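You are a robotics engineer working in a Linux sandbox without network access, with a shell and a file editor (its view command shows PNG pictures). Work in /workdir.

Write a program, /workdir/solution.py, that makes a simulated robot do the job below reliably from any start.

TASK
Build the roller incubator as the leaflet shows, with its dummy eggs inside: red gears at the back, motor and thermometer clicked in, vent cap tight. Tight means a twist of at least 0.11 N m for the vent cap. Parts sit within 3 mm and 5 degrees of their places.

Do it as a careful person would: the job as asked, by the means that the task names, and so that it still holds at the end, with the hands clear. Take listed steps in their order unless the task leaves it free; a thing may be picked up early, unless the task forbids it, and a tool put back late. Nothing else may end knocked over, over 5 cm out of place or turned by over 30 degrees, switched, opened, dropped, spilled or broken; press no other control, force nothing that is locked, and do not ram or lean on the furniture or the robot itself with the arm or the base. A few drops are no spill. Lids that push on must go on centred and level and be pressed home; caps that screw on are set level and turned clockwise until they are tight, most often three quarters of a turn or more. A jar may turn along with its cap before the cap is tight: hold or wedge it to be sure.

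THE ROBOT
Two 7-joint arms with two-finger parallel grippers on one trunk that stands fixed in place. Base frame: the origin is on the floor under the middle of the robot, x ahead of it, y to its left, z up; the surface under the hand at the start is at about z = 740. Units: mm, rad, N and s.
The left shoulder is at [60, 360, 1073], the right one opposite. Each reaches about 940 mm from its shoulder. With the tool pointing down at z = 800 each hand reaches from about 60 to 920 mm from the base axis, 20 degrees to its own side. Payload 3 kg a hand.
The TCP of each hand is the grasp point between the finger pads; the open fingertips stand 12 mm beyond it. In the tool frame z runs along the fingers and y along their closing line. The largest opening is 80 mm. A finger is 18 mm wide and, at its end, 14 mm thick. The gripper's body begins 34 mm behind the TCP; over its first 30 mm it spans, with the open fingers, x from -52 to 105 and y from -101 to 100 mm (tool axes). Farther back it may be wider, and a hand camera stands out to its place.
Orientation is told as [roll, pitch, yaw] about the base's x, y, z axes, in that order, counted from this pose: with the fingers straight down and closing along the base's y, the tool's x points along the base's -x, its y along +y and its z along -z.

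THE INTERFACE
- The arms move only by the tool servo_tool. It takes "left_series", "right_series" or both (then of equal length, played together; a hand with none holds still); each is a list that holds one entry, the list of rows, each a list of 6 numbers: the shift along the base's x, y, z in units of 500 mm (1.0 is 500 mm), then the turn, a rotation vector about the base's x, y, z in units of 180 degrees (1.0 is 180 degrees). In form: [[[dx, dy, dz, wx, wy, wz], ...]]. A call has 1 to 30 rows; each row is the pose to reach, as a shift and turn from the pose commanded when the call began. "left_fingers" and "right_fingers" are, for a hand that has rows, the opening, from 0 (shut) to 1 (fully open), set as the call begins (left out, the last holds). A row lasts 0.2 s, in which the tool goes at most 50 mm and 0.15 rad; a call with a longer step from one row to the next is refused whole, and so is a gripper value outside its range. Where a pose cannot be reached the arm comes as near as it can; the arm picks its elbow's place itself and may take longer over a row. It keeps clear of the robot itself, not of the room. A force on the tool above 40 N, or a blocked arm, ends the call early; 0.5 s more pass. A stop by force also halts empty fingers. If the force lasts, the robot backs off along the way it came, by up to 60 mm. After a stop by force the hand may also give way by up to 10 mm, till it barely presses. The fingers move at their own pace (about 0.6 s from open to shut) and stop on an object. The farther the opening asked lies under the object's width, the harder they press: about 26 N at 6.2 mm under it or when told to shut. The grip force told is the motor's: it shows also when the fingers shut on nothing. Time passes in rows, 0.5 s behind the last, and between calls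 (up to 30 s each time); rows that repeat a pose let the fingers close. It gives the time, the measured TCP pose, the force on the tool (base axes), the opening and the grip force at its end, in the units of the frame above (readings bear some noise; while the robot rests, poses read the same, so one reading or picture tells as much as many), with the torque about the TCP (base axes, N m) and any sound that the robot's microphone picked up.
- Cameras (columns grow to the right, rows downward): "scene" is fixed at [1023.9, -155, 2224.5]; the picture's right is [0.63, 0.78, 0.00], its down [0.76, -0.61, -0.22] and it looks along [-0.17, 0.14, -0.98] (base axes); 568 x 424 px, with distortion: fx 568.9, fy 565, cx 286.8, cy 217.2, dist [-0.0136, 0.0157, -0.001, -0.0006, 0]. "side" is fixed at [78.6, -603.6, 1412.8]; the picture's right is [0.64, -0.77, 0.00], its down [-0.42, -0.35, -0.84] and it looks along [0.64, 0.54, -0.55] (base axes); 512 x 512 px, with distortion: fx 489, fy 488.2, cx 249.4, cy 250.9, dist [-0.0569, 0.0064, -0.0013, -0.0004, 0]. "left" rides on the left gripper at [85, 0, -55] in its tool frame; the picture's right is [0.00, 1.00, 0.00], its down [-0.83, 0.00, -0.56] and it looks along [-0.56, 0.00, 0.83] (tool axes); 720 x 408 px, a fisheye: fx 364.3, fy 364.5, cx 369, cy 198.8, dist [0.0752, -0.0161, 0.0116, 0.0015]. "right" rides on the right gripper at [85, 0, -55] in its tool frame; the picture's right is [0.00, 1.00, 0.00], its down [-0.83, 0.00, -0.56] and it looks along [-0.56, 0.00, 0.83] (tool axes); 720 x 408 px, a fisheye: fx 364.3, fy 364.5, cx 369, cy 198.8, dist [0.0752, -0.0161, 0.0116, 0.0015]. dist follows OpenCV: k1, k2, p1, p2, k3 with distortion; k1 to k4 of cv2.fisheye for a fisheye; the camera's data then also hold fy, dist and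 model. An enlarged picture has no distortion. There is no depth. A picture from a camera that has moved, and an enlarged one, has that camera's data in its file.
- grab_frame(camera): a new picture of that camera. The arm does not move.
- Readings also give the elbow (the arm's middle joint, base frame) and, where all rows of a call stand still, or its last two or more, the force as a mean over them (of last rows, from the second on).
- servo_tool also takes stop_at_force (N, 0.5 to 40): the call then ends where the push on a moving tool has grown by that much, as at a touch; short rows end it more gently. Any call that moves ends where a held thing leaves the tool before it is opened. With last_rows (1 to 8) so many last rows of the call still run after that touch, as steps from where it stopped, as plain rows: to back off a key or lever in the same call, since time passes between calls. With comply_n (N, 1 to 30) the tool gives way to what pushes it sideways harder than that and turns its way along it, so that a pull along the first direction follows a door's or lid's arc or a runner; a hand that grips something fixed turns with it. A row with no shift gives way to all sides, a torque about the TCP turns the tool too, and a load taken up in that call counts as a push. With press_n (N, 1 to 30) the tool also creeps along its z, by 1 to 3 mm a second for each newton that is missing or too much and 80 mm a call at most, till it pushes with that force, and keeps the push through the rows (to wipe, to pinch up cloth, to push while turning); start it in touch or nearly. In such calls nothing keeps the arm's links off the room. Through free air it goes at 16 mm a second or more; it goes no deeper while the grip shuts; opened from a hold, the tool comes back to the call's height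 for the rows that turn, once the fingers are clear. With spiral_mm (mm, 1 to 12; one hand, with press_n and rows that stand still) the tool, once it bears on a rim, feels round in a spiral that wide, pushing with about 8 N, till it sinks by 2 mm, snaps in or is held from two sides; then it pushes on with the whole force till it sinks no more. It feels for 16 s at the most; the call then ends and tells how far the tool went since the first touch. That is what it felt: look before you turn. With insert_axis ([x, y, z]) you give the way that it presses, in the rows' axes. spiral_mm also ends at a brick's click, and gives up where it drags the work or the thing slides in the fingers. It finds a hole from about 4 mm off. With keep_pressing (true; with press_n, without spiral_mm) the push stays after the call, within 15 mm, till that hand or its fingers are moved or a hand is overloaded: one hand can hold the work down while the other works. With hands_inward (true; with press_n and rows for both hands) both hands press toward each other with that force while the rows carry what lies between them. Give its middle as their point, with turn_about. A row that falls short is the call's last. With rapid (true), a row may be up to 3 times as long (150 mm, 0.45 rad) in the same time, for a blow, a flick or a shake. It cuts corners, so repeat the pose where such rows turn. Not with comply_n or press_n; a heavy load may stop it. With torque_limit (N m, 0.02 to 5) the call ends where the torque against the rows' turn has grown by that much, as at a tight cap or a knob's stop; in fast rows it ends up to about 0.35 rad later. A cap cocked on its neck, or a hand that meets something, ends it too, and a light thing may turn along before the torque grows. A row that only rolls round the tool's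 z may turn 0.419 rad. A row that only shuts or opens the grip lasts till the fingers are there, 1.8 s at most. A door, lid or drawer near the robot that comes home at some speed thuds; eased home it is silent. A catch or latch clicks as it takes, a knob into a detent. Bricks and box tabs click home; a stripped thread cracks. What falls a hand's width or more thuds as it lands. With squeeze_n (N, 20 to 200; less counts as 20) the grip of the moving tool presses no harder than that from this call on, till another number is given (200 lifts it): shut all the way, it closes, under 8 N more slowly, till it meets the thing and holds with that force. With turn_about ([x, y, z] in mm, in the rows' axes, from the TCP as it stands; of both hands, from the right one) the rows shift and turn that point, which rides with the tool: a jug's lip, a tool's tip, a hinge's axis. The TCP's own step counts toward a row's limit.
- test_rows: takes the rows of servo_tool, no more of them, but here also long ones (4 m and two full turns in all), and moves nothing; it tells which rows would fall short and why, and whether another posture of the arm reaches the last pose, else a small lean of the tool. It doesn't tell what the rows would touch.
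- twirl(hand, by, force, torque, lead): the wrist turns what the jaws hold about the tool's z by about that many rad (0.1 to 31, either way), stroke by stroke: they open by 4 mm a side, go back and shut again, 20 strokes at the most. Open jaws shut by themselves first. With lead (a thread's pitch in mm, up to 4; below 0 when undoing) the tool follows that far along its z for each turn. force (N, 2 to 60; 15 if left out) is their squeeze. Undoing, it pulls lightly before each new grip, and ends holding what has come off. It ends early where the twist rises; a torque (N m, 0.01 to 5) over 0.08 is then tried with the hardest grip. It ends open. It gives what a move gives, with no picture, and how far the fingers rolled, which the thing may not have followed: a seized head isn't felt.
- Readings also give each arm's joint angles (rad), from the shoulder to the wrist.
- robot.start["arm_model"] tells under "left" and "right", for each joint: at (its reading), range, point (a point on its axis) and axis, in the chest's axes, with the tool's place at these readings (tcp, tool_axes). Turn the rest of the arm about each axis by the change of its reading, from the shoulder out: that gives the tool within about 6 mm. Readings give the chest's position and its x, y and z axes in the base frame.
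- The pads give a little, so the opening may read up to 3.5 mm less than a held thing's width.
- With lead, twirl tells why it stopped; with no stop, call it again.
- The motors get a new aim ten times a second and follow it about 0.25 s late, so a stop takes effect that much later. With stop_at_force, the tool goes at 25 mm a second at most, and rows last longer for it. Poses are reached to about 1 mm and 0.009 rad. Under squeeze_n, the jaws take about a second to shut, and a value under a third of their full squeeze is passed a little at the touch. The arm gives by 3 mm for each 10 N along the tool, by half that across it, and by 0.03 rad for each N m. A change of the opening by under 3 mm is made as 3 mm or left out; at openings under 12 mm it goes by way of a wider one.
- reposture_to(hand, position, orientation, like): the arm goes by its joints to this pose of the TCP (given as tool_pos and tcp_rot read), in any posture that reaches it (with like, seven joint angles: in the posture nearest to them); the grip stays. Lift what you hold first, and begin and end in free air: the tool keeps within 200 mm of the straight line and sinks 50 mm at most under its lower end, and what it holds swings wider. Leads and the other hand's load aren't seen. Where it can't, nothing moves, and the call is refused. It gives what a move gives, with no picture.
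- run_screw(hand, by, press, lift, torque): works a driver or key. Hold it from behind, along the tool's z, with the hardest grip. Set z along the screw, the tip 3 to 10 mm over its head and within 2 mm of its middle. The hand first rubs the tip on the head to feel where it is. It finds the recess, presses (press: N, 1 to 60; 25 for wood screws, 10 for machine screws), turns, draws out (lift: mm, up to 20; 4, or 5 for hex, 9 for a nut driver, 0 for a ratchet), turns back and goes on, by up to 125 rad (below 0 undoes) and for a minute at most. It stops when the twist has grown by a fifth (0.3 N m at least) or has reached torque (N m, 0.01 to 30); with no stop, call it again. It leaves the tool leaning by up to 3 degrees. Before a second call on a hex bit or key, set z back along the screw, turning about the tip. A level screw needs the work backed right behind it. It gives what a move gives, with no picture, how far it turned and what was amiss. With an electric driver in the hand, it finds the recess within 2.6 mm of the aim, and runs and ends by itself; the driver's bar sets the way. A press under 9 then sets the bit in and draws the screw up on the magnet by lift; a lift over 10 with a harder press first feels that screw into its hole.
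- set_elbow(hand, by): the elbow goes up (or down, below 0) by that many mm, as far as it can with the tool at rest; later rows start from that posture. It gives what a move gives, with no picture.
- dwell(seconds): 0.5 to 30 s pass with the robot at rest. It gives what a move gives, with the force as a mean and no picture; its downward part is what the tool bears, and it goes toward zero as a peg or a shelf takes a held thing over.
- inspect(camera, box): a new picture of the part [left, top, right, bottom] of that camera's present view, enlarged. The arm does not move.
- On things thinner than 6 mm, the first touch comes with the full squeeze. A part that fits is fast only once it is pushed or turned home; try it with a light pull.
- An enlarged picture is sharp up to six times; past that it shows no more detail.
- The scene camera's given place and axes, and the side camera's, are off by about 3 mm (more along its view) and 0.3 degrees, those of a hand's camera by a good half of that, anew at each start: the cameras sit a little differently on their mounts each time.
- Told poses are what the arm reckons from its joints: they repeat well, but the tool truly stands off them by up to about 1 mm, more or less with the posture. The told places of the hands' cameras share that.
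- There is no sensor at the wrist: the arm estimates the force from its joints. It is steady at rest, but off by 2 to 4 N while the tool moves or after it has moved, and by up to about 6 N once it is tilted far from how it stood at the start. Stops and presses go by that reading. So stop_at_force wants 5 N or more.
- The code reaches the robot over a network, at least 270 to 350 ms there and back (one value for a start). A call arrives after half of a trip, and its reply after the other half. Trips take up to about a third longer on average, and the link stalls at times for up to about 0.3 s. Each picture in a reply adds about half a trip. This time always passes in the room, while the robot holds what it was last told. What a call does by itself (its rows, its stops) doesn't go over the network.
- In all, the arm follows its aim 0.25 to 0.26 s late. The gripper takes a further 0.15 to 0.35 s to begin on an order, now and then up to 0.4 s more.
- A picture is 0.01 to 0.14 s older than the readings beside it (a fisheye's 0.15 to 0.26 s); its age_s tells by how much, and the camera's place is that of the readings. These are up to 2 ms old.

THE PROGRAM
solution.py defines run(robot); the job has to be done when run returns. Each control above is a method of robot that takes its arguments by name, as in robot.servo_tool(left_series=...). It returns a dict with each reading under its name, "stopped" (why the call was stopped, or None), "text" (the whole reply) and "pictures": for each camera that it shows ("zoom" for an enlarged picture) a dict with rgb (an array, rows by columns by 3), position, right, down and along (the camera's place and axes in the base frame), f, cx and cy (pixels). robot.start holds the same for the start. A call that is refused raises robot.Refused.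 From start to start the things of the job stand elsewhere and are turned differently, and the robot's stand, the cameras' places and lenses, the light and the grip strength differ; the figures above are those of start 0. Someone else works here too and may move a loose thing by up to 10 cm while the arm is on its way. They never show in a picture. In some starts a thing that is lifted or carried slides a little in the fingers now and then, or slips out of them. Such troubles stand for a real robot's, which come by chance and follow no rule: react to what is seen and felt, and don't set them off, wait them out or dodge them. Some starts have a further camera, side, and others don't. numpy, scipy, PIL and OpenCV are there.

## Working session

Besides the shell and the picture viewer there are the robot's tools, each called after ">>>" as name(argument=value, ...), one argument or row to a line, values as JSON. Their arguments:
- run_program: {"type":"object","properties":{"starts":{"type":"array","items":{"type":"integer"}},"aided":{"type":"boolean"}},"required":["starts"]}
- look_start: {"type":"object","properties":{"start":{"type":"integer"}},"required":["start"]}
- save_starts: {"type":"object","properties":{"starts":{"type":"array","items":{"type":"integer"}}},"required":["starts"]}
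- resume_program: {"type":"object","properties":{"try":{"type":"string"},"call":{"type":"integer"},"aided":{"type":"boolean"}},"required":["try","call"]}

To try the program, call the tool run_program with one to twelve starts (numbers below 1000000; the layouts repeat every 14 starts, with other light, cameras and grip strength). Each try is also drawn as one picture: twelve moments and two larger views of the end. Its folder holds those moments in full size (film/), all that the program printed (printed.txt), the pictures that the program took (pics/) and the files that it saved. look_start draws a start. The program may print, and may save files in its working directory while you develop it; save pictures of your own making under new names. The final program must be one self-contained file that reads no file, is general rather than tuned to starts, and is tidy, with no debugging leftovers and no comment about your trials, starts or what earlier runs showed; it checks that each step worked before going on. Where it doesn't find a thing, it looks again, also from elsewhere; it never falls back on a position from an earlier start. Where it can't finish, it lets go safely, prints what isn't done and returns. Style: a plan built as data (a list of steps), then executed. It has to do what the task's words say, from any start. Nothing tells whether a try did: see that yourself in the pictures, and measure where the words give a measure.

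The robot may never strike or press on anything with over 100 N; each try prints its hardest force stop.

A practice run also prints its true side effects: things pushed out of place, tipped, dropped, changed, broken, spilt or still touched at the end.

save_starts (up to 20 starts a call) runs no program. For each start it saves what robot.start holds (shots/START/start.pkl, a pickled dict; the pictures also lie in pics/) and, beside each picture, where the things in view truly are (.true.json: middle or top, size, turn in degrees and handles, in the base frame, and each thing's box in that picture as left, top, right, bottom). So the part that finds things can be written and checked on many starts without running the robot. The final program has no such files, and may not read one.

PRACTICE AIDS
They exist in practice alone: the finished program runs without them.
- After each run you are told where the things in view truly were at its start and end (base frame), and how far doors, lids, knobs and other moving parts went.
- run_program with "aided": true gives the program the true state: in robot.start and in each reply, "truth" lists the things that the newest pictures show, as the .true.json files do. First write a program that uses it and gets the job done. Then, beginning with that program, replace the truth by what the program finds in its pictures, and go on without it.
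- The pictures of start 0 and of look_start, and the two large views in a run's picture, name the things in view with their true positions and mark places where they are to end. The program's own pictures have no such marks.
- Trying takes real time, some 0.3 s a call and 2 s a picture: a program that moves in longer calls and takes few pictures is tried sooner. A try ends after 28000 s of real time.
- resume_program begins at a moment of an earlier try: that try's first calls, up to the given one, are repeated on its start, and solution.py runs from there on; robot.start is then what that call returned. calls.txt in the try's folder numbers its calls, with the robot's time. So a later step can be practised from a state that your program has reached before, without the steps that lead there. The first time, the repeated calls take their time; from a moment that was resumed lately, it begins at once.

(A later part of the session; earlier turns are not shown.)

```bash
cd /workdir; ls; ls src dev runs; wc -l src/*.py; cat src/a_geom.py src/b_cam.py
```

```text
__pycache__
dev
pics
runs
shots
solution.py
src
start0
tmp1.py
tmp2.py
tmp3.py
tmp4.py
tmp5.py
tmp6.py
tmp7.py
tmp8.py
tmp9.py
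dev:
build.sh
cal.pkl
camlib.py
head.py
kin.py
measure.py
mount12.pkl
sheet.py
t_drag.py
t_survey.py
tr.py

runs:
002_start12
003_start12
004_start12
005_start12
006_start12
007_start12
009_start3
010_start0
010_start1
010_start11
010_start2
010_start4
010_start5
010_start8
010_start9

src:
a_geom.py
b_cam.py
c_arm.py
d_parts.py
e_see.py
  194 src/a_geom.py
  150 src/b_cam.py
  154 src/c_arm.py
  107 src/d_parts.py
  208 src/e_see.py
  813 total
import math
from collections import namedtuple

import cv2
import numpy as np
from scipy.spatial.transform import Rotation

X, Y, Z = np.eye(3)
DEG = math.pi / 180


# ---------------------------------------------------------------- poses (4 x 4 matrices, mm)

def unit(v):
    return v / (np.linalg.norm(v, axis=-1, keepdims=True) + 1e-12)


def dot(a, b):
    return (a * b).sum(-1)


def pose(at=(0, 0, 0), turn=(0, 0, 0)):
    """The pose with this origin and this rotation vector or matrix."""
    T = np.eye(4)
    turn = np.asarray(turn, float)
    T[:3, :3] = turn if turn.ndim == 2 else cv2.Rodrigues(turn)[0]
    T[:3, 3] = at
    return T


def inv(T):
    return np.linalg.inv(T)


def apply(T, points):
    return np.asarray(points, float) @ T[:3, :3].T + T[:3, 3]


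def shifted(T, by):
    return pose(by) @ T


def rotvec(R):
    return Rotation.from_matrix(R[:3, :3]).as_rotvec()


def turned(T, turn, about=None):
    """T turned about a point (its own origin by default) in the base's axes."""
    about = T[:3, 3] if about is None else np.asarray(about, float)
    return pose(about, turn) @ pose(-about) @ T


def gap(A, B):
    """Distance (mm) and angle (rad) between two poses."""
    return np.linalg.norm(A[:3, 3] - B[:3, 3]), np.linalg.norm(rotvec(A @ inv(B)))


def swing(a, b):
    """The shortest rotation vector that takes direction a to direction b."""
    n = np.cross(a, b)
    return unit(n) * math.atan2(np.linalg.norm(n), a @ b)


# ---------------------------------------------------------------- solids and shapes

class Solid:
    """A box, a tube along its own z, or an ellipsoid."""

    def __init__(self, kind, colour, frame, half, bore=0.0):
        self.kind, self.colour, self.bore = kind, colour, bore
        self.frame, self.back = frame, inv(frame)
        self.half = np.array(half, float)

    def distance(self, points):
        p, h = apply(self.back, points), self.half
        if self.kind == "ball":
            return (np.linalg.norm(p / h, axis=-1) - 1) * h.min()
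        if self.kind == "box":
            q = np.abs(p) - h
        else:
            r = np.hypot(p[..., 0], p[..., 1])
            side = np.maximum(r - h[0], self.bore - r) if self.bore else r - h[0]
            q = np.stack([side, np.abs(p[..., 2]) - h[2]], -1)
        return np.linalg.norm(np.maximum(q, 0), axis=-1) + np.minimum(q.max(-1), 0)

    def cast(self, eye, rays):
        """Depth (inf for a miss) and surface normal for each ray."""
        o, d, h = apply(self.back, eye), rays @ self.frame[:3, :3] + 1e-12, self.half
        lo, hi = (-np.sign(d) * h - o) / d, (np.sign(d) * h - o) / d

        def quadric(scale):
            a, b = dot(d * scale, d * scale), dot(o * scale, d * scale)
            disc = b * b - a * (dot(o * scale, o * scale) - 1)
            root = np.sqrt(np.maximum(disc, 0))
            return np.where(disc > 0, (-b - root) / a, np.inf), np.where(disc > 0, (root - b) / a, -np.inf)

        if self.kind == "box":
            near, far, normal = lo.max(1), hi.min(1), np.eye(3)[lo.argmax(1)]
        else:
            scale = 1 / h if self.kind == "ball" else np.array([1, 1, 0]) / h[0]
            near, far = quadric(scale)
            cap = (lo[:, 2] > near) & (self.kind == "tube")
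            near, far = np.maximum(near, lo[:, 2]), np.minimum(far, hi[:, 2])
            if self.bore:
                a, b = quadric(np.array([1, 1, 0]) / self.bore)
                hollow = (a < near) & (near < b)
                near, cap = np.where(hollow, b, near), cap & ~hollow
            normal = np.where(cap[:, None], Z, unit((o + d * np.minimum(near, 1e4)[:, None]) * scale ** 2))
        return np.where((near < far) & (near > 0), near, np.inf), normal @ self.frame[:3, :3].T

    def edges(self, eye, step):
        """Points and tangents along the creases and along the outline as seen from the eye."""
        o, h, out = apply(self.back, eye), self.half, []

        def line(mid, axis, half):
            n = max(1, round(2 * half / step))
            out.append((mid + np.outer((np.arange(n) + 0.5) / n * 2 - 1, axis * half), np.tile(axis, (n, 1))))

        def ring(mid, a, b):
            n = max(8, round(2 * math.pi * np.linalg.norm(a) / step))
            t = np.arange(n)[:, None] * 2 * math.pi / n
            out.append((mid + a * np.cos(t) + b * np.sin(t), unit(b * np.cos(t) - a * np.sin(t))))

        if self.kind == "box":
            for k in range(3):
                for signs in ((0, 1, 1), (0, 1, -1), (0, -1, 1), (0, -1, -1)):
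                    line(np.roll(signs, k) * h, np.eye(3)[k], h[k])
        elif self.kind == "tube":
            for r in (h[0], self.bore)[:1 + (self.bore > 0)]:
                for end in (-h[2], h[2]):
                    ring(Z * end, X * r, Y * r)
            spread = math.acos(min(1, h[0] / (math.hypot(*o[:2]) + 1e-9)))
            for a in math.atan2(o[1], o[0]) + np.array([-spread, spread]):
                line(np.array([math.cos(a), math.sin(a), 0]) * (h[0] + 0.01), Z, h[2])
        else:
            e = o / h
            a = unit(np.cross(e, [0.3, 0.5, 0.8])) * math.sqrt(max(1.002 - 1 / (e @ e), 0))
            ring(e / (e @ e) * h, a * h, np.cross(unit(e), a) * h)
        return apply(self.frame, np.vstack([p for p, _ in out])), np.vstack([t for _, t in out]) @ self.frame[:3, :3].T

    def skin(self, step):
        """Points spread over the outer surface."""
        h = self.half
        axes = [np.linspace(-1, 1, int(2 * v / step) + 2) for v in h]
        p = np.stack(np.meshgrid(*axes), -1).reshape(-1, 3)
        p = p[np.abs(p).max(1) > 0.999]
        if self.kind == "ball":
            p = unit(p)
        elif self.kind == "tube":
            p[:, :2] = unit(p[:, :2]) * np.abs(p[:, :2]).max(1, keepdims=True)
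        return apply(self.frame, p * h)


def span(value):
    """Middle and half length of (low, high), or of a length centred on zero."""
    return (0.0, value / 2) if np.isscalar(value) else ((value[0] + value[1]) / 2, abs(value[1] - value[0]) / 2)


def box(colour, x, y, z):
    mid, half = zip(span(x), span(y), span(z))
    return Solid("box", colour, pose(mid), half)


def tube(colour, across, along, at=(0, 0, 0), bore=0.0, axis=Z):
    mid, half = span(along)
    frame = pose(at + axis * mid, swing(Z, axis))
    return Solid("tube", colour, frame, (across / 2, across / 2, half), bore / 2)


def fence(colour, x, y, z, wall):
    """Four walls round the inner rectangle x by y."""
    (mx, hx), (my, hy) = span(x), span(y)
    walls = []
    for s in (-1, 1):
        walls.append(box(colour, (mx + s * hx, mx + s * (hx + wall)), (my - hy - wall, my + hy + wall), z))
        walls.append(box(colour, (mx - hx, mx + hx), (my + s * hy, my + s * (hy + wall)), z))
    return walls


def cast(bodies, eye, rays):
    """Depth, normal and colour name of what each ray meets first; bodies are (solids, pose)."""
    depth, normal = np.full(len(rays), np.inf), np.zeros((len(rays), 3))
    colour = np.full(len(rays), "", dtype="U8")
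    for solids, T in bodies:
        o, d = apply(inv(T), eye), rays @ T[:3, :3]
        for solid in solids:
            to = solid.frame[:3, 3] - o
            near = np.flatnonzero(to @ to - (d @ to) ** 2 < solid.half @ solid.half)
            if len(near):
                t, n = solid.cast(o, d[near])
                first = t < depth[near]
                hit = near[first]
                depth[hit], normal[hit], colour[hit] = t[first], n[first] @ T[:3, :3].T, solid.colour
    return depth, normal, colour


# ---------------------------------------------------------------- pictures

# Colours against the table top: log(red / green) and log(blue / green) with their spreads, and the
# range of log(brightness).
COLOURS = {
    "table": (0.0, 0.15, 0.0, 0.11, -1.4, 0.3), "clear": (0.17, 0.1, 0.0, 0.08, -0.4, 0.45),
    "white": (0.3, 0.11, -0.05, 0.18, 0.1, 9), "grey": (0.26, 0.1, 0.035, 0.07, -0.9, 0.1),
    "black": (0.26, 0.13, 0.0, 0.14, -9, -0.15), "steel": (0.3, 0.11, 0.0, 0.1, -9, 9),
    "egg": (0.18, 0.14, -0.03, 0.07, 0.15, 9), "blue": (-0.15, 0.22, 0.28, 0.13, -9, 9),
    "green": (-0.25, 0.25, -0.34, 0.15, -9, 9), "red": (1.0, 0.35, -0.08, 0.2, -9, 9),
    "yellow": (0.45, 0.25, -0.8, 0.4, -9, 9), "brass": (0.6, 0.35, -0.9, 0.6, -9, 9)}


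def likeness(colour, tint):
    """How much these tints look like the colour, from 0 to 1."""
    red, red_spread, blue, blue_spread, dark, bright = COLOURS[colour]
    off = ((tint[..., 0] - red) / red_spread) ** 2 + ((tint[..., 1] - blue) / blue_spread) ** 2
    off += (np.maximum(np.maximum(dark - tint[..., 2], tint[..., 2] - bright), 0) / 0.12) ** 2
    return 1 / (1 + (off / 2) ** 2)


class Picture:
    """One picture with its camera's model; T is the camera's pose (x right, y down, z along)."""

    def __init__(self, data, hides=()):
        self.rgb = np.ascontiguousarray(data["rgb"])
        u, _, v = np.linalg.svd(np.array([data["right"], data["down"], data["along"]], float).T)
        self.T = self.told = pose(data["position"], u @ v)
        self.focal = np.array([data["f"], data.get("fy", data["f"])], float)
        self.centre = np.array([data["cx"], data["cy"]], float)
        self.model, self.dist = data.get("model"), np.array(data.get("dist", [0.0] * 5), float)
        self.smooth = cv2.GaussianBlur(self.rgb.astype(np.float32), (0, 0), 1.0)
        self.hides, self.clear = list(hides), np.ones(self.rgb.shape[:2], np.uint8)
        for solids, T in hides:
            for solid in solids:
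                corners = np.clip(self.project(apply(T, solid.skin(12))), -2000, 2000)
                cv2.fillConvexPoly(self.clear, cv2.convexHull(corners.astype(np.int32)), 0)
        log = np.log(cv2.GaussianBlur(self.rgb.astype(np.float32), (0, 0), 0.6) + 8)
        tint = np.stack([log[..., 0] - log[..., 1], log[..., 2] - log[..., 1], log[..., 1]], -1)
        teal = (tint[..., 0] < -0.17) & (np.abs(tint[..., 1]) < 0.14) & (tint[..., 2] > 4.1)
        self.tint = tint - (np.median(tint[teal], 0) if teal.mean() > 0.04 else np.float32([-0.31, 0.0, 4.9]))

    @property
    def eye(self):
        return self.T[:3, 3]

    def project(self, points, T=None):
        q = apply(inv(self.T if T is None else T), points)
        p, k = q[..., :2] / np.maximum(q[..., 2:], 1e-3), self.dist
        r2 = dot(p, p)[..., None]
        if self.model == "fisheye":
            t = np.arctan(np.sqrt(r2) + 1e-9)
            p = p / (np.sqrt(r2) + 1e-9) * t * np.polyval([*k[3::-1], 1], t * t)
        elif self.model:
            r2 = np.minimum(r2, 1.5)
            p = p * (np.polyval([k[4], k[1], k[0], 1], r2) + 2 * (p @ k[[3, 2]])[..., None]) + r2 * k[[3, 2]]
        return p * self.focal + self.centre

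    def inside(self, uv, margin=2):
        return ((uv > margin) & (uv < np.array(self.rgb.shape[1::-1]) - 1 - margin)).all(-1)

    def sample(self, uv, image=None):
        flat = uv.reshape(-1, uv.shape[-2], 2).astype(np.float32)
        got = cv2.remap(self.smooth if image is None else image, flat, None, cv2.INTER_LINEAR,
                        borderMode=cv2.BORDER_REPLICATE)
        return got.reshape(*uv.shape[:-1], -1)

    def shows(self, uv):
        """Which of these pixels lie in the picture and clear of the fingers."""
        return self.inside(uv) & (self.sample(uv, self.clear)[..., 0] > 0)


Outline = namedtuple("Outline", "points tangents sides")


def outline(picture, solids, T, step, others=()):
    """The edges of a shape that this picture should show, in the shape's own frame."""
    eye, bodies = picture.eye, [(solids, T), *others, *picture.hides]
    found = [s.edges(apply(inv(T), eye), step) for s in solids if s.colour not in ("clear", "hidden")]
    points, tangents = np.vstack([p for p, _ in found]), np.vstack([t for _, t in found])
    world = apply(T, points)
    keep = picture.inside(picture.project(world), 6)
    keep[keep] = cast(bodies, eye, unit(world[keep] - eye))[0] > np.linalg.norm(world[keep] - eye, axis=1) - 0.3
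    points, tangents, world = points[keep], tangents[keep], world[keep]
    across = np.cross(unit(world - eye), tangents @ T[:3, :3].T)
    (d1, n1, c1), (d2, n2, c2) = [cast(bodies, eye, unit(world + unit(across) * s - eye)) for s in (-0.4, 0.4)]
    step_in_depth = np.abs(np.minimum(d1, 1e5) - np.minimum(d2, 1e5)) > 4
    real = ((c1 != c2) | (np.abs(dot(n1, n2)) < 0.8) | step_in_depth) & (np.linalg.norm(across, axis=1) > 0.3)
    real &= (c1 != "hidden") & (c2 != "hidden")
    return Outline(points[real], tangents[real], np.stack([c1, c2], 1)[real])


def edge_normals(picture, edges, T, camera=None):
    """Pixels of the edge points, and image normals that point from their first side to their second."""
    uv = picture.project(apply(T, edges.points), camera)
    along = unit(picture.project(apply(T, edges.points + edges.tangents * 0.1), camera) - uv)
    return uv, np.stack([-along[:, 1], along[:, 0]], 1)


def edge_response(picture, uv, normal, reach):
    """Offsets along the normals, and how strong an edge peaks at each of them."""
    offsets = np.arange(-reach - 2, reach + 3, dtype=float)
    line = uv[:, None] + normal[:, None] * offsets[:, None]
    side = normal[:, None, ::-1] * [1, -1]
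    profile = sum(picture.sample(line + side * k) for k in (-3, -1.5, 0, 1.5, 3)) / 5
    g = np.linalg.norm(profile[:, 2:] - profile[:, :-2], axis=-1) / (profile[:, 1:-1].mean(-1) + 50)
    a, b, c = g[:, :-2], g[:, 1:-1], g[:, 2:]
    peak = (b > a) & (b >= c)
    fine = np.where(peak, 0.5 * (a - c) / np.minimum(a - 2 * b + c, -1e-9), 0)
    return offsets[2:-2] + fine, peak * b ** 2 / (b ** 2 + 0.12 ** 2)


def fit_edges(pictures, solids, model, sigma, widths, step=3.0, others=()):
    """Fit parameters x, so that the shape's edges fall on the pictures' edges.

    model(x, picture) gives the poses of the shape and of the camera; sigma is the prior spread of x,
    widths the search widths (mm), from coarse to fine. Returns x and the share of edges that match.
    """
    x, sigma, share = np.zeros(len(sigma)), np.array(sigma, float), 0.0
    for width in widths:
        rows = []
        for picture in pictures:
            T, picture.T = model(x, picture)
            edges = outline(picture, solids, T, step, others)
            if len(edges.points) < 5:
                continue
            uv, normal = edge_normals(picture, edges, T)
            scale = picture.focal[0] / np.linalg.norm(apply(T, edges.points) - picture.eye, axis=1)
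            spread = np.maximum(width * scale, 0.8)[:, None]
            offsets, strength = edge_response(picture, uv, normal, int(min(3 * spread.max(), 70)) + 1)
            slopes = []
            for nudge in np.diag(sigma) * 0.01:
                moved, camera = model(x + nudge, picture)
                slopes.append(dot(picture.project(apply(moved, edges.points), camera) - uv, normal) * 100)
            rows.append((np.array(slopes).T, offsets, strength, spread))
        move = np.zeros(len(x))
        for _ in range(8):
            lhs, rhs, matched = np.eye(len(x)), -x / sigma, [[0.0]]
            for slopes, offsets, strength, spread in rows:
                w = strength * np.exp(-0.5 * ((offsets - (slopes @ move)[:, None]) / spread) ** 2)
                total = w.sum(1)
                weight = total / (total + 0.15) / spread[:, 0] ** 2
                lhs += slopes.T @ (slopes * weight[:, None])
                rhs += slopes.T @ (weight * dot(w, offsets) / (total + 1e-9))
                matched.append(total / (total + 0.15))
            move, share = np.linalg.solve(lhs, rhs), float(np.concatenate(matched).mean())
        x = x + move * sigma
    return x, share
```

```bash
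cd /workdir; cat src/c_arm.py src/d_parts.py
```

```text
# ---------------------------------------------------------------- the arms

DOWN = np.diag([-1.0, 1.0, -1.0])
UPPER_ARM, FOREARM, CRANK, WRIST_OFFSET, HAND_LENGTH = 316.0, 384.0, 82.5, 88.0, 207.0
LONGEST_STRETCH = 712.0
CAMERA_AT, CAMERA_ALONG = np.array([85.0, 0.0, -55.0]), unit(np.array([-0.56, 0.0, 0.83]))
OPEN = 80.0


class Trouble(Exception):
    """Something did not go as planned."""


def tool_pose(at, yaw=0.0, pitch=0.0):
    """The tool pointing down, pitched about its closing line (below 0: away from the camera), then yawed."""
    return pose(at, Z * yaw) @ pose(turn=Y * pitch) @ pose(turn=DOWN)


def angle(a, b, about):
    return np.arctan2(dot(np.cross(a, b), about), dot(a, b))


class Arm:
    def __init__(self, robot, readings, name):
        self.robot, self.readings, self.name = robot, readings, name
        model = readings["arm_model"][name]
        self.shoulder = np.add(model["point"][0], readings["chest position"])
        self.side, self.sense = np.sign(model["point"][0][1]), np.sign(model["axis"][0][2])
        self.limits = np.array(model["range"], float)
        self.mount = np.zeros(6)

    def reading(self, what):
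        return np.array(self.readings[f"{self.name}_{what}"], float)

    @property
    def T(self):
        return pose(self.reading("tool_pos"), Rotation.from_euler("xyz", self.reading("tcp_rot")).as_matrix() @ DOWN)

    @property
    def width(self):
        return float(self.reading("width"))

    def call(self, control, **arguments):
        reply = getattr(self.robot, control)(**arguments)
        self.readings.update(reply)
        return reply

    def postures(self, poses):
        """For each tool pose: a cost (inf if out of reach), the elbow-up joint angles, the elbow and the wrist."""
        x, y, z, at = [poses[:, None, :3, i] for i in range(4)]
        q7 = self.limits[6].mean() + np.linspace(-math.pi, math.pi, 30, endpoint=False)
        u = y * np.sin(self.sense * q7)[:, None] - x * np.cos(q7)[:, None]
        wrist = at - HAND_LENGTH * z - WRIST_OFFSET * u
        v, d = unit(wrist - self.shoulder), np.linalg.norm(wrist - self.shoulder, axis=-1)
        a, b = math.hypot(UPPER_ARM, CRANK), math.hypot(FOREARM, CRANK)
        bend_a, bend_b = math.atan2(CRANK, UPPER_ARM), math.atan2(CRANK, FOREARM)
        q4 = np.arccos(np.clip((d * d - a * a - b * b) / (2 * a * b), -1, 1)) + bend_a + bend_b
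        rise = np.arccos(np.clip((d * d + b * b - a * a) / (2 * d * b), -1, 1)) + bend_b
        cosine = np.cos(rise) / (np.hypot(dot(v, z), dot(v, u)) + 1e-9)
        q6 = np.arctan2(dot(v, u), dot(v, z)) - np.arccos(np.clip(cosine, -1, 1))
        fore = z * np.cos(q6)[..., None] + u * np.sin(q6)[..., None]
        hinge = unit(np.cross(v, fore))
        crank = np.cross(fore, hinge)
        elbow = wrist - FOREARM * fore - CRANK * crank
        upper = fore * np.cos(q4)[..., None] + crank * np.sin(q4)[..., None]
        ahead = np.where(upper[..., 0] < 0, -1, 1)
        q1 = np.arctan2(upper[..., 1] * ahead, upper[..., 0] * ahead)
        q2 = np.arccos(np.clip(upper[..., 2], -1, 1)) * ahead
        q3 = angle(np.stack([-np.sin(q1), np.cos(q1), 0 * q1], -1), hinge, upper)
        q5 = angle(hinge, np.cross(u, z), fore)
        q = np.stack([self.sense * q1, q2, self.sense * q3, q4, self.sense * q5, q6, q7 + 0 * q1], -1)
        swivel = np.abs(angle(unit(np.cross(Z, v)), hinge, v))
        awkward = swivel + 0.2 * np.abs(q5) + 100 * ((np.abs(cosine) > 1) | (d > LONGEST_STRETCH))
        best = np.arange(len(poses)), awkward.argmin(1)
        room = np.minimum(q[best] - self.limits[:, 0], self.limits[:, 1] - q[best]).min(1)
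        cost = np.maximum(d[best] - 680, 0) / 30 + 2 * np.maximum(0.7 - room, 0)
        return np.where((awkward[best] < 1.3) & (room > 0.2), cost, np.inf), q[best], elbow[best], wrist[best]

    def reaches(self, T):
        return bool(np.isfinite(self.postures(T[None])[0][0]))

    def lean_and_yaw(self, T):
        """The tool's lean as a rotation vector, and its yaw counted so as to stay within the last joint's range."""
        lean = swing(-Z, T[:3, 2])
        upright = pose(turn=-lean)[:3, :3] @ T[:3, :3] @ DOWN
        out = T[:3, 3] - HAND_LENGTH * T[:3, 2] - self.shoulder
        middle = math.atan2(out[1], out[0]) - self.sense * self.limits[6].mean()
        return lean, middle + math.remainder(math.atan2(upright[1, 0], upright[0, 0]) - middle, 2 * math.pi)

    def between(self, A, B, pace=45.0):
        """The poses of the rows that lead from A to B."""
        (lean_a, yaw_a), (lean_b, yaw_b) = self.lean_and_yaw(A), self.lean_and_yaw(B)
        if gap(A, B)[1] < 0.3:
            yaw_b = yaw_a + math.remainder(yaw_b - yaw_a, 2 * math.pi)
        way, turn = B[:3, 3] - A[:3, 3], math.hypot(np.linalg.norm(lean_b - lean_a), 1.2 * (yaw_b - yaw_a))
        n = int(max(np.linalg.norm(way) / pace, turn / 0.12)) + 1
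        return [pose(A[:3, 3] + way * f, lean_a + (lean_b - lean_a) * f) @ tool_pose((0, 0, 0), yaw_a + (yaw_b - yaw_a) * f)
                for f in np.arange(1, n + 1) / n]

    def series(self, poses):
        now = self.T
        rows = [[*(T[:3, 3] - now[:3, 3]) / 500, *rotvec(T @ inv(now)) / math.pi] for T in poses]
        return {f"{self.name}_series": [np.round(rows, 6).tolist()]}

    def play(self, poses, opening=None, **options):
        if opening is not None:
            options[f"{self.name}_fingers"] = float(np.clip(opening / OPEN, 0, 1))
        return self.call("servo_tool", **self.series(poses), **options)

    def move(self, *targets, pace=45.0, opening=None, **options):
        """Go in straight lines through the targets; returns the last reply."""
        corners = [self.T, *targets]
        poses = [T for A, B in zip(corners, targets) for T in self.between(A, B, pace)]
        while True:
            rows, poses = poses[:22], poses[22:]
            reply = self.play(rows + rows[-1:], opening, **options)
            if not poses or reply["stopped"] or gap(self.T, rows[-1])[0] > 4 or gap(self.T, rows[-1])[1] > 0.025:
                return reply

    def go(self, *targets, opening=None):
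        """Move through free air and make sure of arriving, by another posture if need be."""
        target = targets[-1]
        reply = self.move(*targets, opening=opening)
        if reply["stopped"]:
            raise Trouble(f"the {self.name} arm was stopped: {reply['stopped']}")
        if not self.at(target):
            self.reposture(pose(np.maximum(target[:3, 3], [0, -1e3, self.T[2, 3]]), target[:3, :3]))
            self.move(target)
        if not self.at(target):
            raise Trouble(f"the {self.name} arm falls short")

    def at(self, T):
        far, turn = gap(self.T, T)
        return far < 4 and turn < 2 * DEG

    def reposture(self, T):
        try:
            self.call("reposture_to", hand=self.name, position=T[:3, 3].tolist(),
                      orientation=Rotation.from_matrix(T[:3, :3] @ DOWN).as_euler("xyz").tolist(),
                      like=self.postures(T[None])[1][0].tolist())
        except self.robot.Refused as refusal:
            raise Trouble(f"the {self.name} arm can't change its posture: {refusal}")

    def fingers(self, opening):
        """Set the opening; returns the width that the fingers come to."""
        self.play([self.T], opening)
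        return self.width

    def camera(self, picture, mount):
        """Where the camera of a picture truly stands, given the error of its mount."""
        at = picture.tool @ pose(CAMERA_AT)
        return at @ pose(mount[:3], mount[3:]) @ inv(at) @ picture.told


# ---------------------------------------------------------------- the kit

TABLE = 740.0
HALF_TURN = [np.eye(4), pose(turn=Z * math.pi)]
ANY_TURN = [pose(turn=Z * a * DEG) for a in range(0, 360, 15)]
SLOTS = (-40.0, 4.0, 48.0, 92.0)

Grip = namedtuple("Grip", "T width cost")


class Kind:
    """A sort of thing: its shape, the ways it rests on the table, the turns that leave it alike, where it
    can be gripped, and the seats that it offers to other things."""

    def __init__(self, name, solids, rests=(np.eye(4),), turns=HALF_TURN, grips=(), seats=()):
        self.name, self.solids, self.rests, self.turns, self.grips, self.seats = name, solids, rests, turns, grips, seats


def lying(height, turn=(0, 0, 0), middle=0.0):
    """A way to rest on the table: turned like this, with the point `middle` of its z axis at this height."""
    return pose(Z * height, turn) @ pose(-Z * middle)


def grips(width, points, leans, closing=Y, up=Z, cost=0.0):
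    """Grips at these points of a part, coming from `up` leaned about the closing line, the camera on either side."""
    found = []
    for point in points:
        for lean in leans:
            z = apply(pose(turn=closing * lean * DEG), -up)
            for y in (closing, -closing):
                found.append(Grip(pose(point, np.array([np.cross(y, z), y, z]).T), width, cost))
    return found


def block_grips(width, middle, closing, up, half_up, half_side, leans):
    """Grips round a block, each aimed at its middle and just inside its faces."""
    found = []
    for lean in leans:
        out = apply(pose(turn=closing * lean * DEG), up)
        face = min(half_up / (abs(math.cos(lean * DEG)) + 1e-9), half_side / (abs(math.sin(lean * DEG)) + 1e-9))
        found += grips(width, [middle + out * (face - 7.5)], [lean], closing, up)
    return found


def base_solids():
    solids = [box("yellow", 190, 270, (0, 40)), *fence("yellow", 172, 252, (40, 49.5), 6),
              *fence("white", (-36.6, 20.6), (-29.6, 81.6), (40, 46), 4.4),
              *fence("white", (22.65, 67.35), (-109.35, -74.65), (40, 51.5), 4.5),
              tube("white", 48.2, (40, 50), (-45, -92, 0), bore=41.5),
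              tube("brass", 7, (-75, 103), (56, 0, 57.5), axis=Y), box("white", (49, 63), (103, 109), (40, 67))]
    ends = [-58, *np.add.outer(SLOTS, [-4.65, 4.65]).ravel(), 110]
    for s in (-1, 1):
        x = (63 * s, 73 * s)
        solids += [box("white", x, (-58, 110), (40, 74)), box("white", 22, (135 * s, 157 * s), (0, 3))]
        solids += [box("white", x, ends[i:i + 2], (74, 85)) for i in range(0, 10, 2)]
        solids += [tube("steel", 6, (85, 94), (68 * s, y, 0)) for y in (-18, 70)]
    return solids


def rack_solids():
    ends = [-90, *np.add.outer([-66, -22, 22, 66], [-4.65, 4.65]).ravel(), 90]
    solids = [box("white", 146, 179, (0, 6))]
    for x in ((-73, -63), (63, 73)):
        solids += [box("white", x, 180, (6, 20))] + [box("white", x, ends[i:i + 2], (20, 26)) for i in range(0, 10, 2)]
    return solids


LEANS = (0, 10, -10, 20, -20, 30, -30, 40, -40)
TIPPING = (0, 10, 20, 30, 35, 40, 50, 55, 60, 70, 80, 90, 100, 110, 120, 130)

POT = Kind("wick pot", [tube("blue", 38, (0, 34)), tube("white", 16, (34, 46))],
           [np.eye(4), lying(19, X * 90 * DEG, 17)], ANY_TURN,
           block_grips(38, Z * 17, Y, Z, 19, 19, (*TIPPING, 45)))
PAN = Kind("water pan", [box("blue", 56, 110, (0, 2.7)), *fence("blue", 51, 105, (2.7, 9), 2.5), box("blue", 6, 43, (2.7, 21))],
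           [np.eye(4)], HALF_TURN, grips(6, [Z * 19.5], (0, 10, 20, 30, 40), X))
MOTOR = Kind("turning motor", [box("black", 44, 34, (0, 42)), tube("steel", 25, (42, 48))],
             [lying(17, X * 90 * DEG, 21), np.eye(4), lying(22, Y * 90 * DEG, 21)], HALF_TURN,
             block_grips(44, Z * 21, X, Z, 21, 17, TIPPING) + block_grips(34, Z * 21, Y, Z, 21, 22, TIPPING)
             + block_grips(48, Z * 23, Z, Y, 14, 14, LEANS))
ROLLER = Kind("egg roller", [tube(colour, across, along, axis=X) for colour, across, along in (
    ("grey", 24, (-56, 51)), ("white", 29, (-59, -56)), ("white", 29, (-5.5, -2.5)), ("red", 29.5, (51, 59)),
    ("white", 12, 124), ("steel", 8, 146))], [lying(14.7)], [np.eye(4)],
    [grip for x in (11, -19, 32, -36) for grip in grips(24, [(x, 0, 2.5)], LEANS, cost=abs(x) / 60)])
BAR = Kind("keeper bar", [box("green", 13, 160, (0, 12)), *[tube("hole", 7.3, (11, 12.02), (0, y, 0)) for y in (-44, 44)]],
           [np.eye(4)], HALF_TURN,
           [grip for y in (0, 44) for grip in grips(13, [(0, y, 16.2)], LEANS, X, cost=y / 60)])
EGG = Kind("dummy egg", [Solid("ball", "egg", np.eye(4), (24, 19, 19))], [lying(19)], HALF_TURN,
           grips(38, [Z * 4.5], (0, 5)) + grips(38, [Z * 6.3], (10, 20, 30, 40)))
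COVER = Kind("incubator cover", [box("clear", 170, 250, (0, 90)), box("black", 70, 16, (90, 114)),
                                 tube("white", 23, (90, 100), (0, 92, 0), bore=14),
                                 tube("black", 18, (90, 98), (0, -92, 0), bore=6)], [np.eye(4)], [np.eye(4)],
             grips(16, [Z * 107], LEANS) + grips(16, [(x, 0, 107) for x in (-15, 15)], LEANS, cost=1.5)
             + grips(70, [Z * 107], LEANS, X, cost=1.5))
THERMOMETER = Kind("stem thermometer", [tube("steel", 32, (0, 13)), tube("steel", 5, (-28, 0))],
                   [lying(13, X * math.pi), lying(16, X * 90 * DEG, 6.5)], ANY_TURN,
                   grips(32, [Z * 10], (0, 10, 20, 30)) + grips(5, [Z * -18], (180, 165, 150)) + grips(5, [Z * -16], (90, 110)))
CAP = Kind("vent cap", [tube("red", 32.5, (0, 15))], [np.eye(4)], ANY_TURN,
           grips(32.5, [Z * 14.5], (0,)) + grips(32.5, [Z * 17], (15, 30, 40, 45)))
BASE = Kind("base", base_solids(), [np.eye(4)], [np.eye(4)], seats=[(ROLLER, pose((0, y, 78))) for y in SLOTS])
RACK = Kind("roller rack", rack_solids(), [np.eye(4)], seats=[(ROLLER, pose((0, y, 24))) for y in (-66, -22, 22, 66)])
CRADLE = Kind("egg cradle", [box("white", 60, 180, (0, 6)),
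                             *[w for y in (-60, 0, 60) for w in fence("white", 36, (y - 14.5, y + 14.5), (6, 12), 3)]],
              [np.eye(4)], seats=[(EGG, pose((0, y, 25.5))) for y in (-60, 0, 60)])
STAND = Kind("thermometer stand", [tube("white", 48, (0, 5.5)), tube("white", 20, (5.5, 32), bore=7)], [np.eye(4)],
             ANY_TURN, seats=[(THERMOMETER, pose(Z * 32))])
```

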